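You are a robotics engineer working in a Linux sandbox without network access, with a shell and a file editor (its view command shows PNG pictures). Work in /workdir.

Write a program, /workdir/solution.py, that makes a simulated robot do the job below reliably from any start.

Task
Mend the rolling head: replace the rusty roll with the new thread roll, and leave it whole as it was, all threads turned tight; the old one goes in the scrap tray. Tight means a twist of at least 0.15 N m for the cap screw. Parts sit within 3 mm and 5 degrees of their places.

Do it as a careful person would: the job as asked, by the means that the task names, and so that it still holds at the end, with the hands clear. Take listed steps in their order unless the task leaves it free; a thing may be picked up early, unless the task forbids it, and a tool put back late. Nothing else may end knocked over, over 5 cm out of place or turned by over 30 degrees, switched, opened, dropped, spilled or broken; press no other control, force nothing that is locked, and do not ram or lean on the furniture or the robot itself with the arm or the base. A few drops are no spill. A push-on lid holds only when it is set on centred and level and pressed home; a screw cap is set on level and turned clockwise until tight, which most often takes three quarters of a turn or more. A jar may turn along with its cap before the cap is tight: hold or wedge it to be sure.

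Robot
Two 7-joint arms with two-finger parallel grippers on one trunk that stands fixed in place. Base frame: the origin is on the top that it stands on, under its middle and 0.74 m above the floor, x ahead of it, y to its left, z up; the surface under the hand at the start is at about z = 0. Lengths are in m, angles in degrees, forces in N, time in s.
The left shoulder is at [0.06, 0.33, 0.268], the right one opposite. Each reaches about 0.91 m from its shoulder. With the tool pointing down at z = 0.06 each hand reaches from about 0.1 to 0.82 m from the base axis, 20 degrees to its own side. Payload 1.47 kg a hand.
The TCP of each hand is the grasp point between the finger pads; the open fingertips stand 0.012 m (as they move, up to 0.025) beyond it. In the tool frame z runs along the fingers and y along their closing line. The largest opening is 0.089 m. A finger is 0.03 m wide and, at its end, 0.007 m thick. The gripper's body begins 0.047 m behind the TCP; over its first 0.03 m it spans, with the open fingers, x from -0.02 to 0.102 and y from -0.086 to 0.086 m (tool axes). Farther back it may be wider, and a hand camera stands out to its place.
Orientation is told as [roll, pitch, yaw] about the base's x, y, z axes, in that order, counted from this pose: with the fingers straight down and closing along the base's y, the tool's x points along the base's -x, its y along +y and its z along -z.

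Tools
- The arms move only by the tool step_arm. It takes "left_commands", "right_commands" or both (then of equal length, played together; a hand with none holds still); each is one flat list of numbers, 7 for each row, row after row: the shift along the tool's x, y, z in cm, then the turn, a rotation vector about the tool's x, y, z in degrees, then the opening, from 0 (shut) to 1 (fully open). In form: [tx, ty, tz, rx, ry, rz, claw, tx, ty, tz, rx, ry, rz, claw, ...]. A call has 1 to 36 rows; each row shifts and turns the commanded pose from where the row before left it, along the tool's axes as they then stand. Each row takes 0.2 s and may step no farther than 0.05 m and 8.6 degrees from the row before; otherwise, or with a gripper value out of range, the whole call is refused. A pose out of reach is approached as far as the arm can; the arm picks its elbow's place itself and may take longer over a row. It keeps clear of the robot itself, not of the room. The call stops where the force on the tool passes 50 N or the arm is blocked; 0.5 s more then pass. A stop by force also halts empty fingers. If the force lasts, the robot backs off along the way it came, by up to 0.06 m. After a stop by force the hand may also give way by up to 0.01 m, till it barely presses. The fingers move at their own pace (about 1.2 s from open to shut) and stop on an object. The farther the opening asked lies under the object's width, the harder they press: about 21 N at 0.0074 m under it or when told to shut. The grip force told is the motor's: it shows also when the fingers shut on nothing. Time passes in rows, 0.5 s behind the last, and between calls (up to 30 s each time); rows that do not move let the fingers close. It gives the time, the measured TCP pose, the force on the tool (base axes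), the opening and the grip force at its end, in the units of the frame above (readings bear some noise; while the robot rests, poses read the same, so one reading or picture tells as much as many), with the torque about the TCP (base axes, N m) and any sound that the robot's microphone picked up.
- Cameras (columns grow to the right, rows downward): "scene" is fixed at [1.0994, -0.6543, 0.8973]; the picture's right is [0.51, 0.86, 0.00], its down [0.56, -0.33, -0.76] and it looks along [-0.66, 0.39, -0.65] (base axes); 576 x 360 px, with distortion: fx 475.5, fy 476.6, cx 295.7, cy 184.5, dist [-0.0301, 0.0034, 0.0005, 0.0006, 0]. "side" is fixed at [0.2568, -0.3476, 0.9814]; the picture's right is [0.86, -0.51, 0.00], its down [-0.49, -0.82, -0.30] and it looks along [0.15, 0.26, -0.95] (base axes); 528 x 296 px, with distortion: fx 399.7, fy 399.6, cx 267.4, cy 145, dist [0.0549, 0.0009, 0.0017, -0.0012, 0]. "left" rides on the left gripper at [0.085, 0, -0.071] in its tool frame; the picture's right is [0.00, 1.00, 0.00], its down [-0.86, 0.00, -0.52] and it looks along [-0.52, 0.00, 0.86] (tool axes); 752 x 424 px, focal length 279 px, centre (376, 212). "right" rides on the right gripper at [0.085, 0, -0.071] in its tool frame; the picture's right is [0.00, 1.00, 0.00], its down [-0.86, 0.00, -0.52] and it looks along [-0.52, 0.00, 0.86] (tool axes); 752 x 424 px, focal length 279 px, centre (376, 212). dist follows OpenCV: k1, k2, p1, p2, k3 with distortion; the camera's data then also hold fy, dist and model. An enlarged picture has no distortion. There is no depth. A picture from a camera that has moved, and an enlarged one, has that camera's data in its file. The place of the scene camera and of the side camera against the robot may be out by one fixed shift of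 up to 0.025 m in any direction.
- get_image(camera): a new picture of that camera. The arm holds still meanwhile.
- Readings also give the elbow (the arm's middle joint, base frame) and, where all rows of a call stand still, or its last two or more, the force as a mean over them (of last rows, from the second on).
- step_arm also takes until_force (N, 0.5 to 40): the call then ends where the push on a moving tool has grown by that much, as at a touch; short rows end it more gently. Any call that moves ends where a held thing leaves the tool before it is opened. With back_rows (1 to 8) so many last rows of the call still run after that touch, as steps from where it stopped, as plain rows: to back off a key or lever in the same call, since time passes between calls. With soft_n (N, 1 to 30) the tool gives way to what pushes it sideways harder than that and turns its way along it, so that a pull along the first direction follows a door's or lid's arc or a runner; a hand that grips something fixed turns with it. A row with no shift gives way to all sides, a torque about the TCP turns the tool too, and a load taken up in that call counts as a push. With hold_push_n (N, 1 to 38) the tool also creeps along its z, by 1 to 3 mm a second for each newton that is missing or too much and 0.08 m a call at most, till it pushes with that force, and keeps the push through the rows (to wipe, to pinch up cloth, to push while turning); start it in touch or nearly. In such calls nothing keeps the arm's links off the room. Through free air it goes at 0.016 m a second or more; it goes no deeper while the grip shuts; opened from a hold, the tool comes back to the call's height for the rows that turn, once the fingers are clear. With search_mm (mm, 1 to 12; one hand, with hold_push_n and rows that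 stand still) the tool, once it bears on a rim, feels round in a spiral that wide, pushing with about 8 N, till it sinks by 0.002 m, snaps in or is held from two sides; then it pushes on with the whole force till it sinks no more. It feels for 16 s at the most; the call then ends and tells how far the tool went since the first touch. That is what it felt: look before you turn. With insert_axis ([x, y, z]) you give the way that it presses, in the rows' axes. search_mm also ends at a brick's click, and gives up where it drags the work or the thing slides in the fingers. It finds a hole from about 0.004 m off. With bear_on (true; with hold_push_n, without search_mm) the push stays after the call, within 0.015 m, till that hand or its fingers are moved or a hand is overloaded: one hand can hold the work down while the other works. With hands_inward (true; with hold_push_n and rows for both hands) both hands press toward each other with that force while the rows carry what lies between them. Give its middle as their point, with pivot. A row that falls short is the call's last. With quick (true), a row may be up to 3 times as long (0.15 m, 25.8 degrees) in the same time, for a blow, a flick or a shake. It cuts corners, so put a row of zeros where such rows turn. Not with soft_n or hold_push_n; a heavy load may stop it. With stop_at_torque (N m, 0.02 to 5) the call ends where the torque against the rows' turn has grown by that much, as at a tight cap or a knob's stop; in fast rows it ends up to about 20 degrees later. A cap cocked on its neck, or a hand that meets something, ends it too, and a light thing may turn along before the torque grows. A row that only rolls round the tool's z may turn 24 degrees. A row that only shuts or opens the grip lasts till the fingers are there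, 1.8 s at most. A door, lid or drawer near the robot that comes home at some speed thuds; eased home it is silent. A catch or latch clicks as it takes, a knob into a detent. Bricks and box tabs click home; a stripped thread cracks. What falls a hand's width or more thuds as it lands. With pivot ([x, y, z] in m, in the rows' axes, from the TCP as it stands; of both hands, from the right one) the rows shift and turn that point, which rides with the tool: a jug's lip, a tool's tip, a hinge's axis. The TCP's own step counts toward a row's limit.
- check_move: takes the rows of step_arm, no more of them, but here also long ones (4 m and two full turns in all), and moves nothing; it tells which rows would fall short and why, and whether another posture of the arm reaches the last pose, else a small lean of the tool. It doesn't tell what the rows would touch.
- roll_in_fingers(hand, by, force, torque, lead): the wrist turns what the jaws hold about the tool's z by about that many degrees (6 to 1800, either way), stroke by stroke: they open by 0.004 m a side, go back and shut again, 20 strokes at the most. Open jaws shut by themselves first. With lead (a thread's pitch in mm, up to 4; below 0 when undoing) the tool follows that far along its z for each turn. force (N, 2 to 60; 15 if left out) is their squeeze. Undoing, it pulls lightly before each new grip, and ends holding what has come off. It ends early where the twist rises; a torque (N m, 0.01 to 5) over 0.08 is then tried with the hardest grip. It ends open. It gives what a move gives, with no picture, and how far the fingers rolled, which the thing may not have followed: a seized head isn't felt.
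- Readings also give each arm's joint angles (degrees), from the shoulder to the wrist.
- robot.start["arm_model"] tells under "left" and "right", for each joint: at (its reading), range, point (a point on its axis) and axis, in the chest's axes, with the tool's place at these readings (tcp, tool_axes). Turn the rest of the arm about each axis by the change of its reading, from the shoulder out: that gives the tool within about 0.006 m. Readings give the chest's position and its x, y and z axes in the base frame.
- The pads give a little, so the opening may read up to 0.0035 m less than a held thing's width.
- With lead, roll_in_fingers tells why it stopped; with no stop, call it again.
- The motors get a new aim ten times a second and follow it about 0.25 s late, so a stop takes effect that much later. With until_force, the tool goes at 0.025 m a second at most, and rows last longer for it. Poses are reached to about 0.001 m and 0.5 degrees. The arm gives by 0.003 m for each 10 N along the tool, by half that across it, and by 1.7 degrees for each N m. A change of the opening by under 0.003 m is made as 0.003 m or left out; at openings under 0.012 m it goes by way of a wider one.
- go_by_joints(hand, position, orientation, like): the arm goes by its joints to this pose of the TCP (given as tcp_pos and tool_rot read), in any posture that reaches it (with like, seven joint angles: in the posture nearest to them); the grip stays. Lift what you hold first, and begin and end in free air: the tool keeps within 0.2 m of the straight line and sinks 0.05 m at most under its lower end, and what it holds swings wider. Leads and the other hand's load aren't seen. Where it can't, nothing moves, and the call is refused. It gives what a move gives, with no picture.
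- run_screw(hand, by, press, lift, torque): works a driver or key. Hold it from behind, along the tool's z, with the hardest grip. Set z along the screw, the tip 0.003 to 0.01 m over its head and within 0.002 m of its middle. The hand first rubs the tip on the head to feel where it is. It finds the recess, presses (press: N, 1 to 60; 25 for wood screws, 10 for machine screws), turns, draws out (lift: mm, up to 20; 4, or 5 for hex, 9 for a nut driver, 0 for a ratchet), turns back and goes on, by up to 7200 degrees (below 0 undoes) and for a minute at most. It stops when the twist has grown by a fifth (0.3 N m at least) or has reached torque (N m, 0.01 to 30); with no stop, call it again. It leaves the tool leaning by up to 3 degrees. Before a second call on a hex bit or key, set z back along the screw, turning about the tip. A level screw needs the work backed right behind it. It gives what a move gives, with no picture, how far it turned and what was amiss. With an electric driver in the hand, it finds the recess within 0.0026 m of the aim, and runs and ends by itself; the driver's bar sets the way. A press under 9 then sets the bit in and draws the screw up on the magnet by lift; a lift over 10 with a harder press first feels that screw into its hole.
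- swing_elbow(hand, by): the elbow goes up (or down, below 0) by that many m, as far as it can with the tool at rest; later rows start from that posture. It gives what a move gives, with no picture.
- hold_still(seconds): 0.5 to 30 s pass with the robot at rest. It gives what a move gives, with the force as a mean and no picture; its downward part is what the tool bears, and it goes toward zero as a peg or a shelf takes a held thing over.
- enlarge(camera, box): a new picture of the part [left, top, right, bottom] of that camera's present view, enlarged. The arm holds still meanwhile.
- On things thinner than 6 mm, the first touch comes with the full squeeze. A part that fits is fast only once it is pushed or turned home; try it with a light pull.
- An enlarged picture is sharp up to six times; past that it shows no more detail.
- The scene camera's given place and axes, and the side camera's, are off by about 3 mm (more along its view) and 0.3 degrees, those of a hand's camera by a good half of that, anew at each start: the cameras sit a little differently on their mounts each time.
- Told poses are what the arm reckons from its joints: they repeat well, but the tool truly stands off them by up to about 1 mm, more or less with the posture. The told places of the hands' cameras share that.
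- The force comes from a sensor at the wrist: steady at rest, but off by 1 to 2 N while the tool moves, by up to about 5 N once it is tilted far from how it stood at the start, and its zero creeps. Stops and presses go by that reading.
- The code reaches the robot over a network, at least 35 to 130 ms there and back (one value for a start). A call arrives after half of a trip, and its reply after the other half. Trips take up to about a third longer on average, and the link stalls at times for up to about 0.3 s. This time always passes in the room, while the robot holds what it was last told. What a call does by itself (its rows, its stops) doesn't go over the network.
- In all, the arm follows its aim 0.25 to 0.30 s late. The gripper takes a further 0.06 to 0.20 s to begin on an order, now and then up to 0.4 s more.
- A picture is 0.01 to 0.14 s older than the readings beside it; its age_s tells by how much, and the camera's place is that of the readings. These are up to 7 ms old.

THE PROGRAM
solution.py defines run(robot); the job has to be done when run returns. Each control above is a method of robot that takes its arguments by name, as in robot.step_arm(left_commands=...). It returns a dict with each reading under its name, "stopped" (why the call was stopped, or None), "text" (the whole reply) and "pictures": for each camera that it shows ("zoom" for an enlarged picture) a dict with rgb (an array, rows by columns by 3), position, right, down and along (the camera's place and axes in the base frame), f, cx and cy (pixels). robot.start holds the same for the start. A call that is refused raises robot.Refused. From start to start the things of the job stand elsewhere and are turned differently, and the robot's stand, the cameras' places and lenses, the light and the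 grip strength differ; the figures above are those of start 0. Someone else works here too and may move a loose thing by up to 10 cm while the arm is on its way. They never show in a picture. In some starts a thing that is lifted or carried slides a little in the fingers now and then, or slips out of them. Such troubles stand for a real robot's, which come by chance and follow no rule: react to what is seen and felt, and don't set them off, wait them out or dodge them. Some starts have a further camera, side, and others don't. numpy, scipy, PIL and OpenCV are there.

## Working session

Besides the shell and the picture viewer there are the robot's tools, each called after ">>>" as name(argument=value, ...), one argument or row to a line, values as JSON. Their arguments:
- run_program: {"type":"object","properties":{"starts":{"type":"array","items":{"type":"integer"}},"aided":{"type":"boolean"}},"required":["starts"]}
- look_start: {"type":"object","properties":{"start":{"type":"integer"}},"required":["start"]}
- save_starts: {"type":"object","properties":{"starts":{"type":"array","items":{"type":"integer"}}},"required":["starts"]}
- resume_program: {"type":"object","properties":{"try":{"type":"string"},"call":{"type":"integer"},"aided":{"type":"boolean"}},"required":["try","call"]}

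Start 0 reads:
clock: 0.0
left_tcp_pos: [0.4629, 0.0041, 0.3352]
left_tool_rot: [0.0, 0.0, 0.0]
left_wrist_force: [0.0, 0.0, 0.0]
left_moment: [0.0, 0.0, 0.0]
left_finger_gap: 0.0889
left_grasp_force: 0.1
left_joint angles: [27.3, 8.1, 12.8, 89.8, -1.8, 82.3, -139.7]
left_elbow: [0.136, 0.277, 0.5511]
right_tcp_pos: [0.422, -0.5095, 0.2895]
right_tool_rot: [0.0, 0.0, 0.0]
right_wrist_force: [0.0, 0.0, 0.0]
right_moment: [0.0, 0.0, 0.0]
right_finger_gap: 0.0889
right_grasp_force: 0.1
right_joint angles: [-64.2, -17.5, 33.2, 121.6, 9.9, 73.5, 145.0]
right_elbow: [0.066, -0.2759, 0.5609]
chest position: [0.0, 0.0, 0.2679]
chest axes: [[1.0, 0.0, 0.0], [0.0, 1.0, 0.0], [0.0, 0.0, 1.0]]
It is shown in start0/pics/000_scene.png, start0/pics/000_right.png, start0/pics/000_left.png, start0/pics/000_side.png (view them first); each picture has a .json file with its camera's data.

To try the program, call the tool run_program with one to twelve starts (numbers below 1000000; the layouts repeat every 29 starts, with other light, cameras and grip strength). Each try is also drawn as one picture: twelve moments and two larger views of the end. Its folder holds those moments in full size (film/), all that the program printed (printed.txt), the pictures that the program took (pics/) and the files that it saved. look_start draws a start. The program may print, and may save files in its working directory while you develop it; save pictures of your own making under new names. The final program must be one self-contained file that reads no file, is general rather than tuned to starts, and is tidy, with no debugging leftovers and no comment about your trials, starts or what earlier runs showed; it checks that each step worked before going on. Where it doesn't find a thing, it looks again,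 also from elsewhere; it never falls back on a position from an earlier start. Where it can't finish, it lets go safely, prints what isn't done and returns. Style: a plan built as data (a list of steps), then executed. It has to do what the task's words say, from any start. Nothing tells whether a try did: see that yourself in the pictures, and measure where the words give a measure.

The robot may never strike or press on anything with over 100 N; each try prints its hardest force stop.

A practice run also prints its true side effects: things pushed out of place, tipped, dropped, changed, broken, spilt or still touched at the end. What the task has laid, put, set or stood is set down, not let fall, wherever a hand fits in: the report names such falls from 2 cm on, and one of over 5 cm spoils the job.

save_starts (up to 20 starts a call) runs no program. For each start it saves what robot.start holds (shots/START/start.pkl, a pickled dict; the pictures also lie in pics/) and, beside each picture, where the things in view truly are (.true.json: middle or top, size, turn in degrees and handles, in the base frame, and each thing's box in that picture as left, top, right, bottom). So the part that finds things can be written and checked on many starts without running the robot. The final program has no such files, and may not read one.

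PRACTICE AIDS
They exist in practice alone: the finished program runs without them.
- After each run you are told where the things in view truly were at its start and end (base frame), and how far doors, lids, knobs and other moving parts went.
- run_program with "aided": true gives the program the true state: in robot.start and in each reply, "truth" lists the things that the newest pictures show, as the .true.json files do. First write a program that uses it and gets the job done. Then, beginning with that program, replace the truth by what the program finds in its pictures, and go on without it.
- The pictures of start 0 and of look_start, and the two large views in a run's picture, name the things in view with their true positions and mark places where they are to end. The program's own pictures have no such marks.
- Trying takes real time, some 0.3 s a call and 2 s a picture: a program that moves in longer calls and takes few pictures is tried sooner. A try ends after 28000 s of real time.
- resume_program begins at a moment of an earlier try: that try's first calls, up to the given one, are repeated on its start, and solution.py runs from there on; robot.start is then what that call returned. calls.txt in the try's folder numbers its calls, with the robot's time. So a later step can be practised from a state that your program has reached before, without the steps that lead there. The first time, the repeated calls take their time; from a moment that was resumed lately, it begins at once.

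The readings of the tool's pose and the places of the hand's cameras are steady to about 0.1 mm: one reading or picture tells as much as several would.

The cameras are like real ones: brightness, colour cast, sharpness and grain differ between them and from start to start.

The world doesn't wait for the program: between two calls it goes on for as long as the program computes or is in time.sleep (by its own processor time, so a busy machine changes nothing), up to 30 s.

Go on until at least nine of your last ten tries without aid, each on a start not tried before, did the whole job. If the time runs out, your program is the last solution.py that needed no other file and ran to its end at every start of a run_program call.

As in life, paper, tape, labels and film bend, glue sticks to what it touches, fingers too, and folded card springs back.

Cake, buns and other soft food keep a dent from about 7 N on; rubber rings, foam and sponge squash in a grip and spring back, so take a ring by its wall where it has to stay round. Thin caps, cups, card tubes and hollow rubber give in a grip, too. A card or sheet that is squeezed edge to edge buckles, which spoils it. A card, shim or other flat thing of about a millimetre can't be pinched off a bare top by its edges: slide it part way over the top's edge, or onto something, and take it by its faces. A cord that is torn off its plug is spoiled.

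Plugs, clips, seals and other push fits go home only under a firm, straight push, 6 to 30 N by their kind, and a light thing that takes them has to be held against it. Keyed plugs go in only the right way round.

```bash
cd /workdir; ls -laR . | head -50; for f in start0/pics/*.json; do echo $f; cat $f; echo; done; python3 -V; nproc; free -g
```

```text
.:
total 16
drwxr-xr-x  4 agent agent 4096 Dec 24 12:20 .
drwxr-xr-x 22 root  root  4096 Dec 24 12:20 ..
drwxr-xr-x  2 agent agent 4096 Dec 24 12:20 pics
drwxr-xr-x  3 agent agent 4096 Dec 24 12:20 start0

./pics:
total 8
drwxr-xr-x 2 agent agent 4096 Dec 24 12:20 .
drwxr-xr-x 4 agent agent 4096 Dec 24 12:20 ..

./start0:
total 12
drwxr-xr-x 3 agent agent 4096 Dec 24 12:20 .
drwxr-xr-x 4 agent agent 4096 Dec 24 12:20 ..
drwxr-xr-x 2 agent agent 4096 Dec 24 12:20 pics

./start0/pics:
total 1348
drwxr-xr-x 2 agent agent   4096 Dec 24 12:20 .
drwxr-xr-x 3 agent agent   4096 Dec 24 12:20 ..
-rw-r--r-- 1 agent agent    194 Jan  1  1970 000_left.json
-rw-r--r-- 1 agent agent 441508 Jan  1  1970 000_left.png
-rw-r--r-- 1 agent agent    196 Jan  1  1970 000_right.json
-rw-r--r-- 1 agent agent 389287 Jan  1  1970 000_right.png
-rw-r--r-- 1 agent agent    273 Jan  1  1970 000_scene.json
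-rw-r--r-- 1 agent agent 283352 Jan  1  1970 000_scene.png
-rw-r--r-- 1 agent agent    276 Jan  1  1970 000_side.json
-rw-r--r-- 1 agent agent 231821 Jan  1  1970 000_side.png
start0/pics/000_left.json
{"position": [0.3787, 0.004, 0.4061], "right": [-0.0015, 1.0, 0.0007], "down": [0.8549, 0.0008, 0.5186], "along": [0.5186, 0.0013, -0.8549], "f": 278.8, "cx": 376.0, "cy": 212.0, "age_s": 0.026}
start0/pics/000_right.json
{"position": [0.3372, -0.5104, 0.3598], "right": [-0.0007, 1.0, 0.0009], "down": [0.8553, 0.0002, 0.5183], "along": [0.5183, 0.0011, -0.8553], "f": 278.8, "cx": 376.0, "cy": 212.0, "age_s": 0.051}
start0/pics/000_scene.json
{"position": [1.0994, -0.6543, 0.8973], "right": [0.51, 0.8602, 0.0], "down": [0.555, -0.3291, -0.7639], "along": [-0.6571, 0.3896, -0.6453], "f": 475.5, "cx": 295.7, "cy": 184.5, "fy": 476.6, "dist": [-0.0301, 0.0034, 0.0005, 0.0006, 0], "model": "radial", "age_s": 0.053}
start0/pics/000_side.json
{"position": [0.2568, -0.3476, 0.9814], "right": [0.861, -0.5086, 0.0], "down": [-0.4856, -0.8221, -0.2972], "along": [0.1512, 0.2559, -0.9548], "f": 399.7, "cx": 267.4, "cy": 145.0, "fy": 399.6, "dist": [0.0549, 0.0009, 0.0017, -0.0012, 0], "model": "radial", "age_s": 0.074}
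Python 3.13.15
2
               total        used        free      shared  buff/cache   available
Mem:               3           0           3           0           0           3
Swap:              0           0           0
```

View /workdir/start0/pics/000_scene.png

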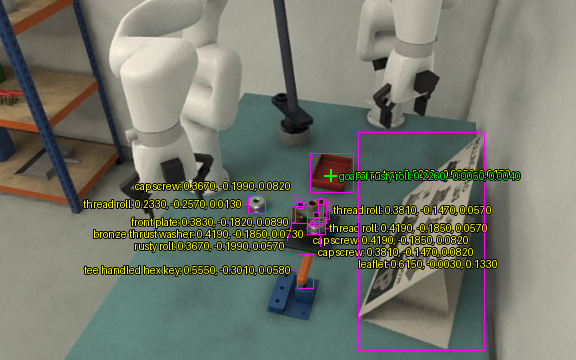

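View /workdir/start0/pics/000_right.png

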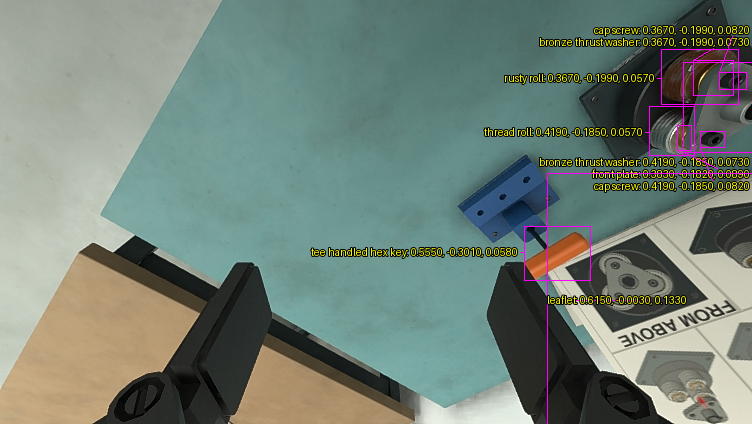

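View /workdir/start0/pics/000_left.png

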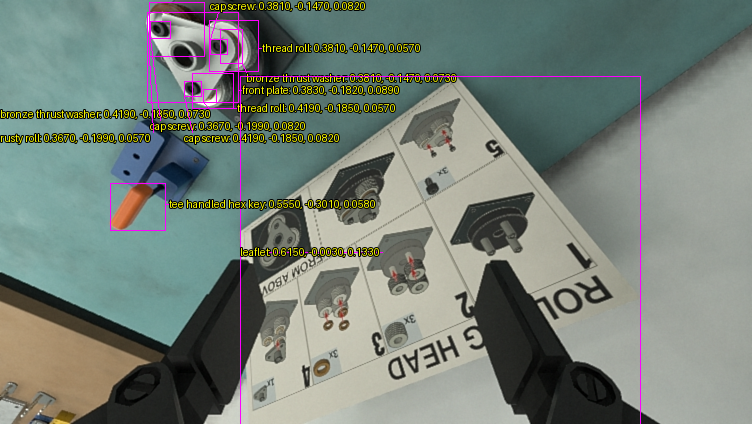

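View /workdir/start0/pics/000_side.png

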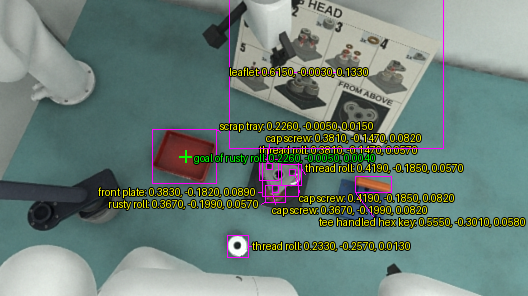

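>>> save_starts(
  starts=[0,1,2,3,4,5,6,7,8,9,10,11,12,13,14,15,16,17,18,19],
)

```text
shots/0: start.pkl, pics/000_scene.true.json, pics/000_right.true.json, pics/000_left.true.json, pics/000_side.true.json
shots/1: start.pkl, pics/000_scene.true.json, pics/000_right.true.json, pics/000_left.true.json, pics/000_side.true.json
shots/2: start.pkl, pics/000_scene.true.json, pics/000_right.true.json, pics/000_left.true.json, pics/000_side.true.json
shots/3: start.pkl, pics/000_scene.true.json, pics/000_right.true.json, pics/000_left.true.json, pics/000_side.true.json
shots/4: start.pkl, pics/000_scene.true.json, pics/000_right.true.json, pics/000_left.true.json, pics/000_side.true.json
shots/5: start.pkl, pics/000_scene.true.json, pics/000_right.true.json, pics/000_left.true.json, pics/000_side.true.json
shots/6: start.pkl, pics/000_scene.true.json, pics/000_right.true.json, pics/000_left.true.json, pics/000_side.true.json
shots/7: start.pkl, pics/000_scene.true.json, pics/000_right.true.json, pics/000_left.true.json, pics/000_side.true.json
shots/8: start.pkl, pics/000_scene.true.json, pics/000_right.true.json, pics/000_left.true.json, pics/000_side.true.json
shots/9: start.pkl, pics/000_scene.true.json, pics/000_right.true.json, pics/000_left.true.json, pics/000_side.true.json
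shots/10: start.pkl, pics/000_scene.true.json, pics/000_right.true.json, pics/000_left.true.json, pics/000_side.true.json
shots/11: start.pkl, pics/000_scene.true.json, pics/000_right.true.json, pics/000_left.true.json, pics/000_side.true.json
shots/12: start.pkl, pics/000_scene.true.json, pics/000_right.true.json, pics/000_left.true.json, pics/000_side.true.json
shots/13: start.pkl, pics/000_scene.true.json, pics/000_right.true.json, pics/000_left.true.json, pics/000_side.true.json
shots/14: start.pkl, pics/000_scene.true.json, pics/000_right.true.json, pics/000_left.true.json, pics/000_side.true.json
shots/15: start.pkl, pics/000_scene.true.json, pics/000_right.true.json, pics/000_left.true.json, pics/000_side.true.json
shots/16: start.pkl, pics/000_scene.true.json, pics/000_right.true.json, pics/000_left.true.json, pics/000_side.true.json
shots/17: start.pkl, pics/000_scene.true.json, pics/000_right.true.json, pics/000_left.true.json, pics/000_side.true.json
shots/18: start.pkl, pics/000_scene.true.json, pics/000_right.true.json, pics/000_left.true.json, pics/000_side.true.json
shots/19: start.pkl, pics/000_scene.true.json, pics/000_right.true.json, pics/000_left.true.json, pics/000_side.true.json
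```

```bash
cd /workdir; ls shots/0 shots/0/pics; cat shots/0/pics/000_scene.true.json; echo; python3 -c "
import pickle
s=pickle.load(open('shots/0/start.pkl','rb'))
for k,v in s.items():
    if k=='pictures':
        for c,p in v.items(): print(c,{a:(b if a!='rgb' else b.shape) for a,b in p.items()})
    else: print(k,repr(v))
"
```

```text
shots/0:
pics
start.pkl

shots/0/pics:
000_left.json
000_left.png
000_left.true.json
000_right.json
000_right.png
000_right.true.json
000_scene.json
000_scene.png
000_scene.true.json
000_side.json
000_side.png
000_side.true.json
{"time_s": 0.0, "things": [{"name": "thread roll", "centre": [0.233, -0.257, 0.013], "size": [0.046, 0.046, 0.026], "yaw": 141.0, "tilt": 0, "foot_top_z": [0.0, 0.026], "box": [248, 195, 265, 213]}, {"name": "bronze thrust washer", "centre": [0.367, -0.199, 0.073], "size": [0.03, 0.03, 0.006], "yaw": -45.0, "tilt": 0, "foot_top_z": [0.07, 0.076]}, {"name": "thread roll", "centre": [0.419, -0.185, 0.057], "size": [0.046, 0.046, 0.026], "yaw": -45.0, "tilt": 0, "foot_top_z": [0.044, 0.07], "box": [307, 217, 325, 234]}, {"name": "bronze thrust washer", "centre": [0.419, -0.185, 0.073], "size": [0.03, 0.03, 0.006], "yaw": -45.0, "tilt": 0, "foot_top_z": [0.07, 0.076], "box": [310, 221, 322, 225]}, {"name": "thread roll", "centre": [0.381, -0.147, 0.057], "size": [0.046, 0.046, 0.026], "yaw": -45.0, "tilt": 0, "foot_top_z": [0.044, 0.07], "box": [323, 202, 329, 219]}, {"name": "bronze thrust washer", "centre": [0.381, -0.147, 0.073], "size": [0.03, 0.03, 0.006], "yaw": -45.0, "tilt": 0, "foot_top_z": [0.07, 0.076]}, {"name": "front plate", "centre": [0.383, -0.182, 0.089], "size": [0.081, 0.074, 0.026], "yaw": -45.0, "tilt": 0, "foot_top_z": [0.076, 0.102], "box": [295, 199, 326, 223]}, {"name": "cap screw", "centre":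 [0.367, -0.199, 0.082], "size": [0.013, 0.013, 0.021], "yaw": -45.0, "tilt": 0, "foot_top_z": [0.071, 0.092], "box": [297, 202, 303, 208]}, {"name": "cap screw", "centre": [0.419, -0.185, 0.082], "size": [0.013, 0.013, 0.021], "yaw": -45.0, "tilt": 0, "foot_top_z": [0.071, 0.092], "box": [313, 212, 319, 218]}, {"name": "cap screw", "centre": [0.381, -0.147, 0.082], "size": [0.013, 0.013, 0.021], "yaw": -45.0, "tilt": 0, "foot_top_z": [0.071, 0.092], "box": [318, 198, 323, 204]}, {"name": "rusty roll", "centre": [0.367, -0.199, 0.057], "size": [0.046, 0.046, 0.026], "yaw": -45.0, "tilt": 0, "foot_top_z": [0.044, 0.07], "box": [291, 206, 307, 223]}, {"name": "scrap tray", "top": [0.226, -0.005, 0.004], "size": [0.124, 0.094], "yaw": -47.0}, {"name": "leaflet", "centre": [0.615, -0.003, 0.133], "size": [0.42, 0.193, 0.265], "yaw": -54.0, "tilt": 0, "foot_top_z": [0.0, 0.265], "box": [358, 132, 484, 350]}, {"name": "tee handled hex key", "centre": [0.555, -0.301, 0.058], "size": [0.076, 0.018, 0.108], "yaw": -45.0, "tilt": 0, "foot_top_z": [0.004, 0.112], "box": [297, 254, 313, 288]}, {"name": "scrap tray", "centre": [0.226, -0.005, 0.015], "size": [0.13, 0.1, 0.03], "yaw": -47.0, "tilt": 0, "foot_top_z": [0.0, 0.03], "box": [310, 153, 353, 192]}]}
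stopped None
text 'clock: 0.0\nleft_tcp_pos: [0.4629, 0.0041, 0.3352]\nleft_tool_rot: [0.0, 0.0, 0.0]\nleft_wrist_force: [0.0, 0.0, 0.0]\nleft_moment: [0.0, 0.0, 0.0]\nleft_finger_gap: 0.0889\nleft_grasp_force: 0.1\nleft_joint angles: [27.3, 8.1, 12.8, 89.8, -1.8, 82.3, -139.7]\nleft_elbow: [0.136, 0.277, 0.5511]\nright_tcp_pos: [0.422, -0.5095, 0.2895]\nright_tool_rot: [0.0, 0.0, 0.0]\nright_wrist_force: [0.0, 0.0, 0.0]\nright_moment: [0.0, 0.0, 0.0]\nright_finger_gap: 0.0889\nright_grasp_force: 0.1\nright_joint angles: [-64.2, -17.5, 33.2, 121.6, 9.9, 73.5, 145.0]\nright_elbow: [0.066, -0.2759, 0.5609]\nchest position: [0.0, 0.0, 0.2679]\nchest axes: [[1.0, 0.0, 0.0], [0.0, 1.0, 0.0], [0.0, 0.0, 1.0]]'
clock 0.0
left_tcp_pos [0.4629, 0.0041, 0.3352]
left_tool_rot [0.0, 0.0, 0.0]
left_wrist_force [0.0, 0.0, 0.0]
left_moment [0.0, 0.0, 0.0]
left_finger_gap 0.0889
left_grasp_force 0.1
left_joint angles [27.3, 8.1, 12.8, 89.8, -1.8, 82.3, -139.7]
left_elbow [0.136, 0.277, 0.5511]
right_tcp_pos [0.422, -0.5095, 0.2895]
right_tool_rot [0.0, 0.0, 0.0]
right_wrist_force [0.0, 0.0, 0.0]
right_moment [0.0, 0.0, 0.0]
right_finger_gap 0.0889
right_grasp_force 0.1
right_joint angles [-64.2, -17.5, 33.2, 121.6, 9.9, 73.5, 145.0]
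right_elbow [0.066, -0.2759, 0.5609]
chest position [0.0, 0.0, 0.2679]
chest axes [[1.0, 0.0, 0.0], [0.0, 1.0, 0.0], [0.0, 0.0, 1.0]]
scene {'position': array([ 1.0994, -0.6543,  0.8973]), 'right': array([0.51  , 0.8602, 0.    ]), 'down': array([ 0.555 , -0.3291, -0.7639]), 'along': array([-0.6571,  0.3896, -0.6453]), 'f': 475.5, 'cx': 295.7, 'cy': 184.5, 'fy': 476.6, 'dist': array([-0.0301,  0.0034,  0.0005,  0.0006,  0.    ]), 'model': 'radial', 'age_s': 0.053, 'rgb': (360, 576, 3)}
right {'position': array([ 0.3372, -0.5104,  0.3598]), 'right': array([-7.e-04,  1.e+00,  9.e-04]), 'down': array([8.553e-01, 2.000e-04, 5.183e-01]), 'along': array([ 0.5183,  0.0011, -0.8553]), 'f': 278.8, 'cx': 376.0, 'cy': 212.0, 'age_s': 0.051, 'rgb': (424, 752, 3)}
left {'position': array([0.3787, 0.004 , 0.4061]), 'right': array([-1.5e-03,  1.0e+00,  7.0e-04]), 'down': array([8.549e-01, 8.000e-04, 5.186e-01]), 'along': array([ 0.5186,  0.0013, -0.8549]), 'f': 278.8, 'cx': 376.0, 'cy': 212.0, 'age_s': 0.026, 'rgb': (424, 752, 3)}
side {'position': array([ 0.2568, -0.3476,  0.9814]), 'right': array([ 0.861 , -0.5086,  0.    ]), 'down': array([-0.4856, -0.8221, -0.2972]), 'along': array([ 0.1512,  0.2559, -0.9548]), 'f': 399.7, 'cx': 267.4, 'cy': 145.0, 'fy': 399.6, 'dist': array([ 0.0549,  0.0009,  0.0017, -0.0012,  0.    ]), 'model': 'radial', 'age_s': 0.074, 'rgb': (296, 528, 3)}
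arm_model {'left': {'at': [27.34, 8.09, 12.79, 89.77, -1.79, 82.33, -139.73], 'range': [[-175.0, 175.0], [-116.0, 118.0], [-175.0, 175.0], [-3.0, 181.0], [-175.0, 175.0], [-95.0, 178.0], [-175.0, 175.0]], 'point': [[0.06, 0.33, 0.0], [0.06, 0.33, 0.0], [0.0966, 0.3111, 0.2901], [0.1363, 0.2775, 0.2829], [0.4049, 0.0534, 0.3141], [0.4049, 0.0534, 0.3141], [0.4629, 0.0042, 0.2171]], 'axis': [[0.0, 0.0, -1.0], [0.4593, 0.8883, 0.0], [-0.125, 0.0646, -0.9901], [0.6425, 0.7657, -0.0311], [-0.7565, 0.6403, 0.1332], [0.646, 0.7633, -0.0002], [-0.0001, 0.0004, 1.0]], 'slides': [False, False, False, False, False, False, False], 'tcp': [0.4629, 0.0042, 0.0673], 'tool_axes': [[-1.0, -0.0005, -0.0001], [-0.0005, 1.0, -0.0004], [0.0001, -0.0004, -1.0]]}, 'right': {'at': [-64.18, -17.52, 33.23, 121.59, 9.89, 73.46, 144.99], 'range': [[-175.0, 175.0], [-116.0, 118.0], [-175.0, 175.0], [-3.0, 181.0], [-175.0, 175.0], [-95.0, 178.0], [-175.0, 175.0]], 'point': [[0.06, -0.33, 0.0], [0.06, -0.33, 0.0], [0.0216, -0.2506, 0.2794], [0.0657, -0.2758, 0.2927], [0.36, -0.4658, 0.2682], [0.36, -0.4658, 0.2682], [0.4222, -0.5094, 0.1712]], 'axis': [[0.0, 0.0, 1.0], [0.9002, 0.4355, 0.0], [-0.1311, 0.271, 0.9536], [0.5253, 0.8348, -0.165], [0.7849, -0.5502, -0.285], [0.574, 0.8189, -0.0004], [-0.0005, -0.0001, -1.0]], 'slides': [False, False, False, False, False, False, False], 'tcp': [0.4221, -0.5094, 0.0214], 'tool_axes': [[-1.0, 0.0003, 0.0005], [0.0003, 1.0, -0.0001], [-0.0005, -0.0001, -1.0]]}}
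```

>>> save_starts(
  starts=[20,21,22,23,24,25,26,27,28],
)

```text
shots/20: start.pkl, pics/000_scene.true.json, pics/000_right.true.json, pics/000_left.true.json, pics/000_side.true.json
shots/21: start.pkl, pics/000_scene.true.json, pics/000_right.true.json, pics/000_left.true.json, pics/000_side.true.json
shots/22: start.pkl, pics/000_scene.true.json, pics/000_right.true.json, pics/000_left.true.json, pics/000_side.true.json
shots/23: start.pkl, pics/000_scene.true.json, pics/000_right.true.json, pics/000_left.true.json, pics/000_side.true.json
shots/24: start.pkl, pics/000_scene.true.json, pics/000_right.true.json, pics/000_left.true.json, pics/000_side.true.json
shots/25: start.pkl, pics/000_scene.true.json, pics/000_right.true.json, pics/000_left.true.json, pics/000_side.true.json
shots/26: start.pkl, pics/000_scene.true.json, pics/000_right.true.json, pics/000_left.true.json, pics/000_side.true.json
shots/27: start.pkl, pics/000_scene.true.json, pics/000_right.true.json, pics/000_left.true.json, pics/000_side.true.json
shots/28: start.pkl, pics/000_scene.true.json, pics/000_right.true.json, pics/000_left.true.json, pics/000_side.true.json
```

```bash
cd /workdir; mkdir -p tools view; cat > tools/summ.py <<'E'
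import pickle,json,glob,numpy as np
for s in range(29):
    st=pickle.load(open(f'shots/{s}/start.pkl','rb'))
    T={}
    for f in glob.glob(f'shots/{s}/pics/*.true.json'):
        for t in json.load(open(f))['things']:
            if 'centre' in t: T[(t['name'],tuple(t['centre']))]=t
    print('==',s,list(st['pictures']),st['left_tcp_pos'],st['right_tcp_pos'],st['left_tool_rot'],st['right_tool_rot'],st['chest position'])
    for k in sorted(T):
        t=T[k]
        if 'washer' in k[0]: continue
        print('   ',t['name'],t['centre'],t['size'],t['yaw'],t['tilt'],t['foot_top_z'])
E
python3 tools/summ.py | head -150
```

```text
== 0 ['scene', 'right', 'left', 'side'] [0.4629, 0.0041, 0.3352] [0.422, -0.5095, 0.2895] [0.0, 0.0, 0.0] [0.0, 0.0, 0.0] [0.0, 0.0, 0.2679]
    cap screw [0.367, -0.199, 0.082] [0.013, 0.013, 0.021] -45.0 0 [0.071, 0.092]
    cap screw [0.381, -0.147, 0.082] [0.013, 0.013, 0.021] -45.0 0 [0.071, 0.092]
    cap screw [0.419, -0.185, 0.082] [0.013, 0.013, 0.021] -45.0 0 [0.071, 0.092]
    front plate [0.383, -0.182, 0.089] [0.081, 0.074, 0.026] -45.0 0 [0.076, 0.102]
    leaflet [0.615, -0.003, 0.133] [0.42, 0.193, 0.265] -54.0 0 [0.0, 0.265]
    rusty roll [0.367, -0.199, 0.057] [0.046, 0.046, 0.026] -45.0 0 [0.044, 0.07]
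    scrap tray [0.226, -0.005, 0.015] [0.13, 0.1, 0.03] -47.0 0 [0.0, 0.03]
    tee handled hex key [0.555, -0.301, 0.058] [0.076, 0.018, 0.108] -45.0 0 [0.004, 0.112]
    thread roll [0.233, -0.257, 0.013] [0.046, 0.046, 0.026] 141.0 0 [0.0, 0.026]
    thread roll [0.381, -0.147, 0.057] [0.046, 0.046, 0.026] -45.0 0 [0.044, 0.07]
    thread roll [0.419, -0.185, 0.057] [0.046, 0.046, 0.026] -45.0 0 [0.044, 0.07]
== 1 ['scene', 'right', 'left', 'side'] [0.3878, -0.0476, 0.3322] [0.4104, -0.4217, 0.3276] [0.1, -0.1, -0.2] [0.0, 0.0, 0.0] [0.0001, -0.0, 0.2682]
    cap screw [0.367, -0.199, 0.082] [0.013, 0.013, 0.021] -45.0 0 [0.071, 0.092]
    cap screw [0.381, -0.147, 0.082] [0.013, 0.013, 0.021] -45.0 0 [0.071, 0.092]
    cap screw [0.419, -0.185, 0.082] [0.013, 0.013, 0.021] -45.0 0 [0.071, 0.092]
    front plate [0.383, -0.182, 0.089] [0.081, 0.074, 0.026] -45.0 0 [0.076, 0.102]
    leaflet [0.567, 0.018, 0.133] [0.42, 0.193, 0.265] -47.0 0 [0.0, 0.265]
    rusty roll [0.367, -0.199, 0.057] [0.046, 0.046, 0.026] -45.0 0 [0.044, 0.07]
    scrap tray [0.275, -0.078, 0.015] [0.13, 0.1, 0.03] -145.0 0 [0.0, 0.03]
    tee handled hex key [0.555, -0.301, 0.058] [0.076, 0.018, 0.108] -45.0 0 [0.004, 0.112]
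    thread roll [0.284, -0.291, 0.013] [0.046, 0.046, 0.026] 11.0 0 [0.0, 0.026]
    thread roll [0.381, -0.147, 0.057] [0.046, 0.046, 0.026] -45.0 0 [0.044, 0.07]
    thread roll [0.419, -0.185, 0.057] [0.046, 0.046, 0.026] -45.0 0 [0.044, 0.07]
== 2 ['scene', 'right', 'left', 'side'] [0.3074, 0.4141, 0.3878] [0.3917, 0.0177, 0.3803] [0.0, -0.1, 0.0] [0.0, -0.1, 0.0] [-0.0, 0.0001, 0.2681]
    cap screw [0.296, 0.128, 0.082] [0.013, 0.013, 0.021] -135.0 0 [0.071, 0.092]
    cap screw [0.31, 0.076, 0.082] [0.013, 0.013, 0.021] -135.0 0 [0.071, 0.092]
    cap screw [0.348, 0.114, 0.082] [0.013, 0.013, 0.021] -135.0 0 [0.071, 0.092]
    front plate [0.313, 0.111, 0.089] [0.081, 0.074, 0.026] -135.0 0 [0.076, 0.102]
    leaflet [0.574, 0.0, 0.133] [0.42, 0.193, 0.265] -135.0 0 [0.0, 0.265]
    rusty roll [0.296, 0.128, 0.057] [0.046, 0.046, 0.026] -135.0 0 [0.044, 0.07]
    scrap tray [0.443, 0.287, 0.015] [0.13, 0.1, 0.03] -162.0 0 [0.0, 0.03]
    tee handled hex key [0.194, -0.06, 0.058] [0.076, 0.018, 0.108] -135.0 0 [0.004, 0.112]
    thread roll [0.217, 0.326, 0.013] [0.046, 0.046, 0.026] -120.0 0 [0.0, 0.026]
    thread roll [0.31, 0.076, 0.057] [0.046, 0.046, 0.026] -135.0 0 [0.044, 0.07]
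    thread roll [0.348, 0.114, 0.057] [0.046, 0.046, 0.026] -135.0 0 [0.044, 0.07]
== 3 ['scene', 'right', 'left', 'side'] [0.4617, -0.0316, 0.2862] [0.4303, -0.4937, 0.3034] [0.0, 0.0, 0.0] [0.0, 0.0, 0.1] [-0.0002, 0.0001, 0.2679]
    cap screw [0.367, -0.199, 0.082] [0.013, 0.013, 0.021] -45.0 0 [0.071, 0.092]
    cap screw [0.381, -0.147, 0.082] [0.013, 0.013, 0.021] -45.0 0 [0.071, 0.092]
    cap screw [0.419, -0.185, 0.082] [0.013, 0.013, 0.021] -45.0 0 [0.071, 0.092]
    front plate [0.383, -0.182, 0.089] [0.081, 0.074, 0.026] -45.0 0 [0.076, 0.102]
    leaflet [0.592, -0.047, 0.133] [0.42, 0.193, 0.265] -51.0 0 [0.0, 0.265]
    rusty roll [0.367, -0.199, 0.057] [0.046, 0.046, 0.026] -45.0 0 [0.044, 0.07]
    scrap tray [0.242, 0.012, 0.015] [0.13, 0.1, 0.03] 136.0 0 [0.0, 0.03]
    tee handled hex key [0.555, -0.301, 0.058] [0.076, 0.018, 0.108] -45.0 0 [0.004, 0.112]
    thread roll [0.157, -0.138, 0.013] [0.046, 0.046, 0.026] -20.0 0 [0.0, 0.026]
    thread roll [0.381, -0.147, 0.057] [0.046, 0.046, 0.026] -45.0 0 [0.044, 0.07]
    thread roll [0.419, -0.185, 0.057] [0.046, 0.046, 0.026] -45.0 0 [0.044, 0.07]
== 4 ['scene', 'right', 'left', 'side'] [0.3607, 0.2901, 0.3863] [0.4617, -0.0344, 0.3551] [0.0, 0.2, 0.1] [0.0, -0.1, 0.0] [-0.0, 0.0001, 0.2681]
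    cap screw [0.226, 0.057, 0.082] [0.013, 0.013, 0.021] -135.0 0 [0.071, 0.092]
    cap screw [0.239, 0.005, 0.082] [0.013, 0.013, 0.021] -135.0 0 [0.071, 0.092]
    cap screw [0.277, 0.043, 0.082] [0.013, 0.013, 0.021] -135.0 0 [0.071, 0.092]
    front plate [0.242, 0.041, 0.089] [0.081, 0.074, 0.026] -135.0 0 [0.076, 0.102]
    leaflet [0.481, -0.07, 0.133] [0.42, 0.193, 0.265] -136.0 0 [0.0, 0.265]
    rusty roll [0.226, 0.057, 0.057] [0.046, 0.046, 0.026] -135.0 0 [0.044, 0.07]
    scrap tray [0.466, 0.162, 0.015] [0.13, 0.1, 0.03] -135.0 0 [0.0, 0.03]
    tee handled hex key [0.124, -0.131, 0.058] [0.076, 0.018, 0.108] -135.0 0 [0.004, 0.112]
    thread roll [0.239, 0.005, 0.057] [0.046, 0.046, 0.026] -135.0 0 [0.044, 0.07]
    thread roll [0.277, 0.043, 0.057] [0.046, 0.046, 0.026] -135.0 0 [0.044, 0.07]
    thread roll [0.326, 0.192, 0.013] [0.046, 0.046, 0.026] 141.0 0 [0.0, 0.026]
== 5 ['scene', 'right', 'left', 'side'] [0.463, 0.0033, 0.327] [0.4, -0.4081, 0.3858] [-0.1, 0.0, 0.0] [0.0, 0.0, 0.0] [0.0001, 0.0002, 0.268]
    cap screw [0.367, -0.199, 0.082] [0.013, 0.013, 0.021] -45.0 0 [0.071, 0.092]
    cap screw [0.381, -0.147, 0.082] [0.013, 0.013, 0.021] -45.0 0 [0.071, 0.092]
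    cap screw [0.419, -0.185, 0.082] [0.013, 0.013, 0.021] -45.0 0 [0.071, 0.092]
    front plate [0.383, -0.182, 0.089] [0.081, 0.074, 0.026] -45.0 0 [0.076, 0.102]
    leaflet [0.573, 0.063, 0.133] [0.42, 0.193, 0.265] -49.0 0 [0.0, 0.265]
    rusty roll [0.367, -0.199, 0.057] [0.046, 0.046, 0.026] -45.0 0 [0.044, 0.07]
    scrap tray [0.299, -0.028, 0.015] [0.13, 0.1, 0.03] -72.0 0 [0.0, 0.03]
    tee handled hex key [0.555, -0.301, 0.058] [0.076, 0.018, 0.108] -45.0 0 [0.004, 0.112]
    thread roll [0.179, -0.081, 0.013] [0.046, 0.046, 0.026] -135.0 0 [0.0, 0.026]
    thread roll [0.381, -0.147, 0.057] [0.046, 0.046, 0.026] -45.0 0 [0.044, 0.07]
    thread roll [0.419, -0.185, 0.057] [0.046, 0.046, 0.026] -45.0 0 [0.044, 0.07]
== 6 ['scene', 'right', 'left', 'side'] [0.3483, 0.4053, 0.3383] [0.3188, 0.0276, 0.367] [0.0, 0.0, 0.0] [0.0, 0.0, 0.0] [-0.0, -0.0, 0.2679]
    cap screw [0.296, 0.128, 0.082] [0.013, 0.013, 0.021] -135.0 0 [0.071, 0.092]
    cap screw [0.31, 0.076, 0.082] [0.013, 0.013, 0.021] -135.0 0 [0.071, 0.092]
    cap screw [0.348, 0.114, 0.082] [0.013, 0.013, 0.021] -135.0 0 [0.071, 0.092]
    front plate [0.313, 0.111, 0.089] [0.081, 0.074, 0.026] -135.0 0 [0.076, 0.102]
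    leaflet [0.594, -0.046, 0.133] [0.42, 0.193, 0.265] -137.0 0 [0.0, 0.265]
    rusty roll [0.296, 0.128, 0.057] [0.046, 0.046, 0.026] -135.0 0 [0.044, 0.07]
    scrap tray [0.315, 0.326, 0.015] [0.13, 0.1, 0.03] 34.0 0 [0.0, 0.03]
    tee handled hex key [0.194, -0.06, 0.058] [0.076, 0.018, 0.108] -135.0 0 [0.004, 0.112]
    thread roll [0.31, 0.076, 0.057] [0.046, 0.046, 0.026] -135.0 0 [0.044, 0.07]
    thread roll [0.348, 0.114, 0.057] [0.046, 0.046, 0.026] -135.0 0 [0.044, 0.07]
    thread roll [0.425, 0.211, 0.013] [0.046, 0.046, 0.026] -44.0 0 [0.0, 0.026]
== 7 ['scene', 'right', 'left', 'side'] [0.4628, 0.0121, 0.3494] [0.3892, -0.3589, 0.3304] [0.0, -0.1, -0.1] [-0.1, 0.1, 0.0] [0.0, -0.0, 0.2678]
    cap screw [0.367, -0.199, 0.082] [0.013, 0.013, 0.021] -45.0 0 [0.071, 0.092]
    cap screw [0.381, -0.147, 0.082] [0.013, 0.013, 0.021] -45.0 0 [0.071, 0.092]
    cap screw [0.419, -0.185, 0.082] [0.013, 0.013, 0.021] -45.0 0 [0.071, 0.092]
    front plate [0.383, -0.182, 0.089] [0.081, 0.074, 0.026] -45.0 0 [0.076, 0.102]
    leaflet [0.561, 0.011, 0.133] [0.42, 0.193, 0.265] -50.0 0 [0.0, 0.265]
    rusty roll [0.367, -0.199, 0.057] [0.046, 0.046, 0.026] -45.0 0 [0.044, 0.07]
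    scrap tray [0.264, -0.035, 0.015] [0.13, 0.1, 0.03] -173.0 0 [0.0, 0.03]
    tee handled hex key [0.555, -0.301, 0.058] [0.076, 0.018, 0.108] -45.0 0 [0.004, 0.112]
    thread roll [0.174, -0.228, 0.013] [0.046, 0.046, 0.026] 150.0 0 [0.0, 0.026]
    thread roll [0.381, -0.147, 0.057] [0.046, 0.046, 0.026] -45.0 0 [0.044, 0.07]
    thread roll [0.419, -0.185, 0.057] [0.046, 0.046, 0.026] -45.0 0 [0.044, 0.07]
== 8 ['scene', 'right', 'left', 'side'] [0.3016, 0.4404, 0.3868] [0.3871, 0.0581, 0.3226] [-0.1, 0.0, 0.0] [0.0, 0.0, 0.0] [0.0001, -0.0003, 0.2679]
    cap screw [0.296, 0.199, 0.082] [0.013, 0.013, 0.021] -135.0 0 [0.071, 0.092]
    cap screw [0.31, 0.147, 0.082] [0.013, 0.013, 0.021] -135.0 0 [0.071, 0.092]
    cap screw [0.348, 0.185, 0.082] [0.013, 0.013, 0.021] -135.0 0 [0.071, 0.092]
    front plate [0.313, 0.182, 0.089] [0.081, 0.074, 0.026] -135.0 0 [0.076, 0.102]
    leaflet [0.409, -0.082, 0.133] [0.42, 0.193, 0.265] -152.0 0 [0.0, 0.265]
    rusty roll [0.296, 0.199, 0.057] [0.046, 0.046, 0.026] -135.0 0 [0.044, 0.07]
    scrap tray [0.55, 0.279, 0.015] [0.13, 0.1, 0.03] -155.0 0 [0.0, 0.03]
    tee handled hex key [0.194, 0.011, 0.058] [0.076, 0.018, 0.108] -135.0 0 [0.004, 0.112]
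    thread roll [0.31, 0.147, 0.057] [0.046, 0.046, 0.026] -135.0 0 [0.044, 0.07]
    thread roll [0.348, 0.185, 0.057] [0.046, 0.046, 0.026] -135.0 0 [0.044, 0.07]
    thread roll [0.362, 0.318, 0.013] [0.046, 0.046, 0.026] -173.0 0 [0.0, 0.026]
== 9 ['scene', 'right', 'left', 'side'] [0.3873, -0.0573, 0.3039] [0.3625, -0.4703, 0.3457] [0.0, 0.0, 0.0] [0.0, 0.0, 0.0] [-0.0, 0.0001, 0.268]
    cap screw [0.169, -0.15, 0.082] [0.013, 0.013, 0.021] -90.0 0 [0.071, 0.092]
    cap screw [0.215, -0.123, 0.082] [0.013, 0.013, 0.021] -90.0 0 [0.071, 0.092]
    cap screw [0.216, -0.177, 0.082] [0.013, 0.013, 0.021] -90.0 0 [0.071, 0.092]
    front plate [0.192, -0.15, 0.089] [0.081, 0.074, 0.026] -90.0 0 [0.076, 0.102]
    leaflet [0.508, -0.097, 0.133] [0.42, 0.193, 0.265] -92.0 0 [0.0, 0.265]
    rusty roll [0.169, -0.15, 0.057] [0.046, 0.046, 0.026] -90.0 0 [0.044, 0.07]
    scrap tray [0.169, 0.093, 0.015] [0.13, 0.1, 0.03] -58.0 0 [0.0, 0.03]
    tee handled hex key [0.23, -0.355, 0.058] [0.076, 0.018, 0.108] -90.0 0 [0.004, 0.112]
    thread roll [0.036, -0.128, 0.013] [0.046, 0.046, 0.026] -88.0 0 [0.0, 0.026]
    thread roll [0.215, -0.177, 0.057] [0.046, 0.046, 0.026] -90.0 0 [0.044, 0.07]
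    thread roll [0.215, -0.123, 0.057] [0.046, 0.046, 0.026] -90.0 0 [0.044, 0.07]
== 10 ['scene', 'right', 'left', 'side'] [0.4325, 0.4124, 0.3273] [0.4622, -0.0229, 0.3643] [0.0, 0.0, -0.1] [0.0, 0.0, -0.1] [-0.0001, -0.0002, 0.2679]
    cap screw [0.296, 0.128, 0.082] [0.013, 0.013, 0.021] -135.0 0 [0.071, 0.092]
    cap screw [0.31, 0.076, 0.082] [0.013, 0.013, 0.021] -135.0 0 [0.071, 0.092]
    cap screw [0.348, 0.114, 0.082] [0.013, 0.013, 0.021] -135.0 0 [0.071, 0.092]
    front plate [0.313, 0.111, 0.089] [0.081, 0.074, 0.026] -135.0 0 [0.076, 0.102]
    leaflet [0.57, -0.031, 0.133] [0.42, 0.193, 0.265] -137.0 0 [0.0, 0.265]
    rusty roll [0.296, 0.128, 0.057] [0.046, 0.046, 0.026] -135.0 0 [0.044, 0.07]
    scrap tray [0.49, 0.226, 0.015] [0.13, 0.1, 0.03] -131.0 0 [0.0, 0.03]
    tee handled hex key [0.194, -0.06, 0.058] [0.076, 0.018, 0.108] -135.0 0 [0.004, 0.112]
    thread roll [0.31, 0.076, 0.057] [0.046, 0.046, 0.026] -135.0 0 [0.044, 0.07]
    thread roll [0.333, 0.257, 0.013] [0.046, 0.046, 0.026] 72.0 0 [0.0, 0.026]
    thread roll [0.348, 0.114, 0.057] [0.046, 0.046, 0.026] -135.0 0 [0.044, 0.07]
== 11 ['scene', 'right', 'left', 'side'] [0.3542, 0.3753, 0.3779] [0.4611, 0.0384, 0.3477] [0.0, 0.0, 0.0] [0.0, 0.1, 0.0] [0.0001, -0.0, 0.2681]
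    cap screw [0.296, 0.128, 0.082] [0.013, 0.013, 0.021] -135.0 0 [0.071, 0.092]
    cap screw [0.31, 0.076, 0.082] [0.013, 0.013, 0.021] -135.0 0 [0.071, 0.092]
    cap screw [0.348, 0.114, 0.082] [0.013, 0.013, 0.021] -135.0 0 [0.071, 0.092]
    front plate [0.313, 0.111, 0.089] [0.081, 0.074, 0.026] -135.0 0 [0.076, 0.102]
    leaflet [0.517, -0.121, 0.133] [0.42, 0.193, 0.265] -132.0 0 [0.0, 0.265]
    rusty roll [0.296, 0.128, 0.057] [0.046, 0.046, 0.026] -135.0 0 [0.044, 0.07]
    scrap tray [0.391, 0.276, 0.015] [0.13, 0.1, 0.03] -122.0 0 [0.0, 0.03]
    tee handled hex key [0.194, -0.06, 0.058] [0.076, 0.018, 0.108] -135.0 0 [0.004, 0.112]
    thread roll [0.259, 0.359, 0.013] [0.046, 0.046, 0.026] -29.0 0 [0.0, 0.026]
    thread roll [0.31, 0.076, 0.057] [0.046, 0.046, 0.026] -135.0 0 [0.044, 0.07]
    thread roll [0.348, 0.114, 0.057] [0.046, 0.046, 0.026] -135.0 0 [0.044, 0.07]
== 12 ['scene', 'right', 'left', 'side'] [0.3186, -0.0338, 0.3869] [0.331, -0.4028, 0.3582] [0.1, 0.1, 0.2] [-0.1, 0.0, 0.1] [-0.0, -0.0, 0.2679]
    cap screw [0.367, -0.199, 0.082] [0.013, 0.013, 0.021] -45.0 0 [0.071, 0.092]
    cap screw [0.381, -0.147, 0.082] [0.013, 0.013, 0.021] -45.0 0 [0.071, 0.092]
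    cap screw [0.419, -0.185, 0.082] [0.013, 0.013, 0.021] -45.0 0 [0.071, 0.092]
    front plate [0.383, -0.182, 0.089] [0.081, 0.074, 0.026] -45.0 0 [0.076, 0.102]
    leaflet [0.603, -0.052, 0.133] [0.42, 0.193, 0.265] -43.0 0 [0.0, 0.265]Traceback (most recent call last):
  File "/workdir/tools/summ.py", line 12, in <module>
    print('   ',t['name'],t['centre'],t['size'],t['yaw'],t['tilt'],t['foot_top_z'])
    ~~~~~^^^^^^^^^^^^^^^^^^^^^^^^^^^^^^^^^^^^^^^^^^^^^^^^^^^^^^^^^^^^^^^^^^^^^^^^^^
BrokenPipeError: [Errno 32] Broken pipe
```

```bash
cd /workdir; cat > tools/mont.py <<'E'
import pickle,cv2,numpy as np
for cam in ['scene','side']:
  for part,rg in enumerate([range(0,12),range(12,24),range(24,29)]):
    ims=[]
    for s in rg:
        st=pickle.load(open(f'shots/{s}/start.pkl','rb'))
        if cam in st['pictures']:
            im=st['pictures'][cam]['rgb'][...,::-1].copy()
            im=cv2.resize(im,(576,360))
        else: im=np.zeros((360,576,3),np.uint8)
        cv2.putText(im,str(s),(5,25),0,0.9,(0,255,255),2); ims.append(im)
    while len(ims)%3: ims.append(ims[0]*0)
    cv2.imwrite(f'view/m_{cam}{part}.png',np.vstack([np.hstack(ims[i:i+3]) for i in range(0,len(ims),3)]))
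E
python3 tools/mont.py
```

```text
(no output)
```

```bash
cd /workdir; cat > tools/summ2.py <<'E'
import pickle,json,glob,numpy as np
for s in range(29):
    st=pickle.load(open(f'shots/{s}/start.pkl','rb'))
    T={}
    for f in glob.glob(f'shots/{s}/pics/*.true.json'):
        for t in json.load(open(f))['things']:
            if 'centre' in t: T[(t['name'],tuple(t['centre']))]=t
    g=lambda n,z=None:[t for t in T.values() if t['name']==n and (z is None or abs(t['centre'][2]-z)<.01)]
    f=lambda L:' '.join('(%.3f,%.3f)%4d'%(t['centre'][0],t['centre'][1],t['yaw']) for t in L)
    sc=np.mean([t['centre'] for t in g('cap screw')],0)
    print(s,len(st['pictures']),'H(%.3f,%.3f)'%tuple(sc[:2]),'R',f(g('rusty roll')),'K',f(g('tee handled hex key')),'N',f(g('thread roll',.013)),'T',f(g('scrap tray')),'L',f(g('leaflet')), set(t['name'] for t in T.values())-{'cap screw','rusty roll','tee handled hex key','thread roll','scrap tray','leaflet','front plate','bronze thrust washer'} or '', len(T))
E
python3 tools/summ2.py
```

```text
0 4 H(0.389,-0.177) R (0.367,-0.199) -45 K (0.555,-0.301) -45 N (0.233,-0.257) 141 T (0.226,-0.005) -47 L (0.615,-0.003) -54  14
1 4 H(0.389,-0.177) R (0.367,-0.199) -45 K (0.555,-0.301) -45 N (0.284,-0.291)  11 T (0.275,-0.078)-145 L (0.567,0.018) -47  14
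2 4 H(0.318,0.106) R (0.296,0.128)-135 K (0.194,-0.060)-135 N (0.217,0.326)-120 T (0.443,0.287)-162 L (0.574,0.000)-135  14
3 4 H(0.389,-0.177) R (0.367,-0.199) -45 K (0.555,-0.301) -45 N (0.157,-0.138) -20 T (0.242,0.012) 136 L (0.592,-0.047) -51  14
4 4 H(0.247,0.035) R (0.226,0.057)-135 K (0.124,-0.131)-135 N (0.326,0.192) 141 T (0.466,0.162)-135 L (0.481,-0.070)-136  14
5 4 H(0.389,-0.177) R (0.367,-0.199) -45 K (0.555,-0.301) -45 N (0.179,-0.081)-135 T (0.299,-0.028) -72 L (0.573,0.063) -49  14
6 4 H(0.318,0.106) R (0.296,0.128)-135 K (0.194,-0.060)-135 N (0.425,0.211) -44 T (0.315,0.326)  34 L (0.594,-0.046)-137  14
7 4 H(0.389,-0.177) R (0.367,-0.199) -45 K (0.555,-0.301) -45 N (0.174,-0.228) 150 T (0.264,-0.035)-173 L (0.561,0.011) -50  14
8 4 H(0.318,0.177) R (0.296,0.199)-135 K (0.194,0.011)-135 N (0.362,0.318)-173 T (0.550,0.279)-155 L (0.409,-0.082)-152  14
9 4 H(0.200,-0.150) R (0.169,-0.150) -90 K (0.230,-0.355) -90 N (0.036,-0.128) -88 T (0.169,0.093) -58 L (0.508,-0.097) -92  13
10 4 H(0.318,0.106) R (0.296,0.128)-135 K (0.194,-0.060)-135 N (0.333,0.257)  72 T (0.490,0.226)-131 L (0.570,-0.031)-137  13
11 4 H(0.318,0.106) R (0.296,0.128)-135 K (0.194,-0.060)-135 N (0.259,0.359) -29 T (0.391,0.276)-122 L (0.517,-0.121)-132  13
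12 4 H(0.389,-0.177) R (0.367,-0.199) -45 K (0.555,-0.301) -45 N (0.146,-0.121)-167 T (0.247,-0.031) -74 L (0.603,-0.052) -43  14
13 4 H(0.247,0.035) R (0.226,0.057)-135 K (0.124,-0.131)-135 N (0.283,0.214)-166 T (0.388,0.155) 138 L (0.521,-0.067)-143  13
14 4 H(0.318,-0.106) R (0.296,-0.128) -45 K (0.484,-0.230) -45 N (0.148,-0.211) -78 T  L (0.563,-0.020) -59  13
15 4 H(0.318,0.106) R (0.296,0.128)-135 K (0.194,-0.060)-135 N (0.353,0.299) -76 T (0.479,0.193) 176 L (0.598,-0.047)-137  14
16 4 H(0.389,-0.177) R (0.367,-0.199) -45 K (0.555,-0.301) -45 N (0.468,-0.060)  95 T (0.201,-0.082) 121 L (0.645,-0.017) -43  14
17 4 H(0.318,0.106) R (0.296,0.128)-135 K (0.194,-0.060)-135 N (0.438,0.117) -94 T (0.550,0.247)-106 L (0.547,-0.054)-141  13
18 4 H(0.389,-0.177) R (0.367,-0.199) -45 K (0.555,-0.301) -45 N (0.191,-0.244) -35 T (0.196,-0.004) -44 L (0.579,0.001) -55  14
19 4 H(0.318,0.106) R (0.296,0.128)-135 K (0.194,-0.060)-135 N (0.252,0.228)  34 T (0.431,0.244)  27 L (0.533,-0.012)-155  13
20 4 H(0.318,0.106) R (0.296,0.128)-135 K (0.194,-0.060)-135 N (0.273,0.324)  22 T (0.473,0.215)  -9 L (0.557,-0.061)-134  13
21 4 H(0.354,-0.212) R (0.332,-0.234) -45 K (0.520,-0.336) -45 N (0.484,-0.202)  44 T (0.205,-0.085)  79 L (0.593,-0.026) -45  14
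22 4 H(0.318,0.177) R (0.296,0.199)-135 K (0.194,0.011)-135 N (0.207,0.233)  64 T (0.272,0.414) -64 L (0.455,-0.018)-152  14
23 4 H(0.200,-0.150) R (0.169,-0.150) -90 K (0.230,-0.355) -90 N (0.073,-0.122)  68 T (0.189,0.069) -99 L (0.502,-0.075) -91  13
24 4 H(0.389,-0.177) R (0.367,-0.199) -45 K (0.555,-0.301) -45 N (0.239,-0.168) -75 T (0.264,-0.025) 125 L (0.604,-0.015) -41  14
25 4 H(0.389,-0.177) R (0.367,-0.199) -45 K (0.555,-0.301) -45 N (0.341,-0.324)  49 T (0.252,0.031) -48 L (0.638,-0.032) -48  14
26 4 H(0.247,0.035) R (0.226,0.057)-135 K (0.124,-0.131)-135 N (0.262,0.252) -74 T (0.427,0.117)-148 L (0.532,-0.086)-127  13
27 4 H(0.389,-0.177) R (0.367,-0.199) -45 K (0.555,-0.301) -45 N (0.410,-0.051)   6 T (0.234,-0.070) -68 L (0.590,0.039) -43  14
28 4 H(0.247,0.035) R (0.226,0.057)-135 K (0.124,-0.131)-135 N (0.326,0.288)   2 T (0.458,0.182)   7 L (0.549,-0.072)-136  14
```

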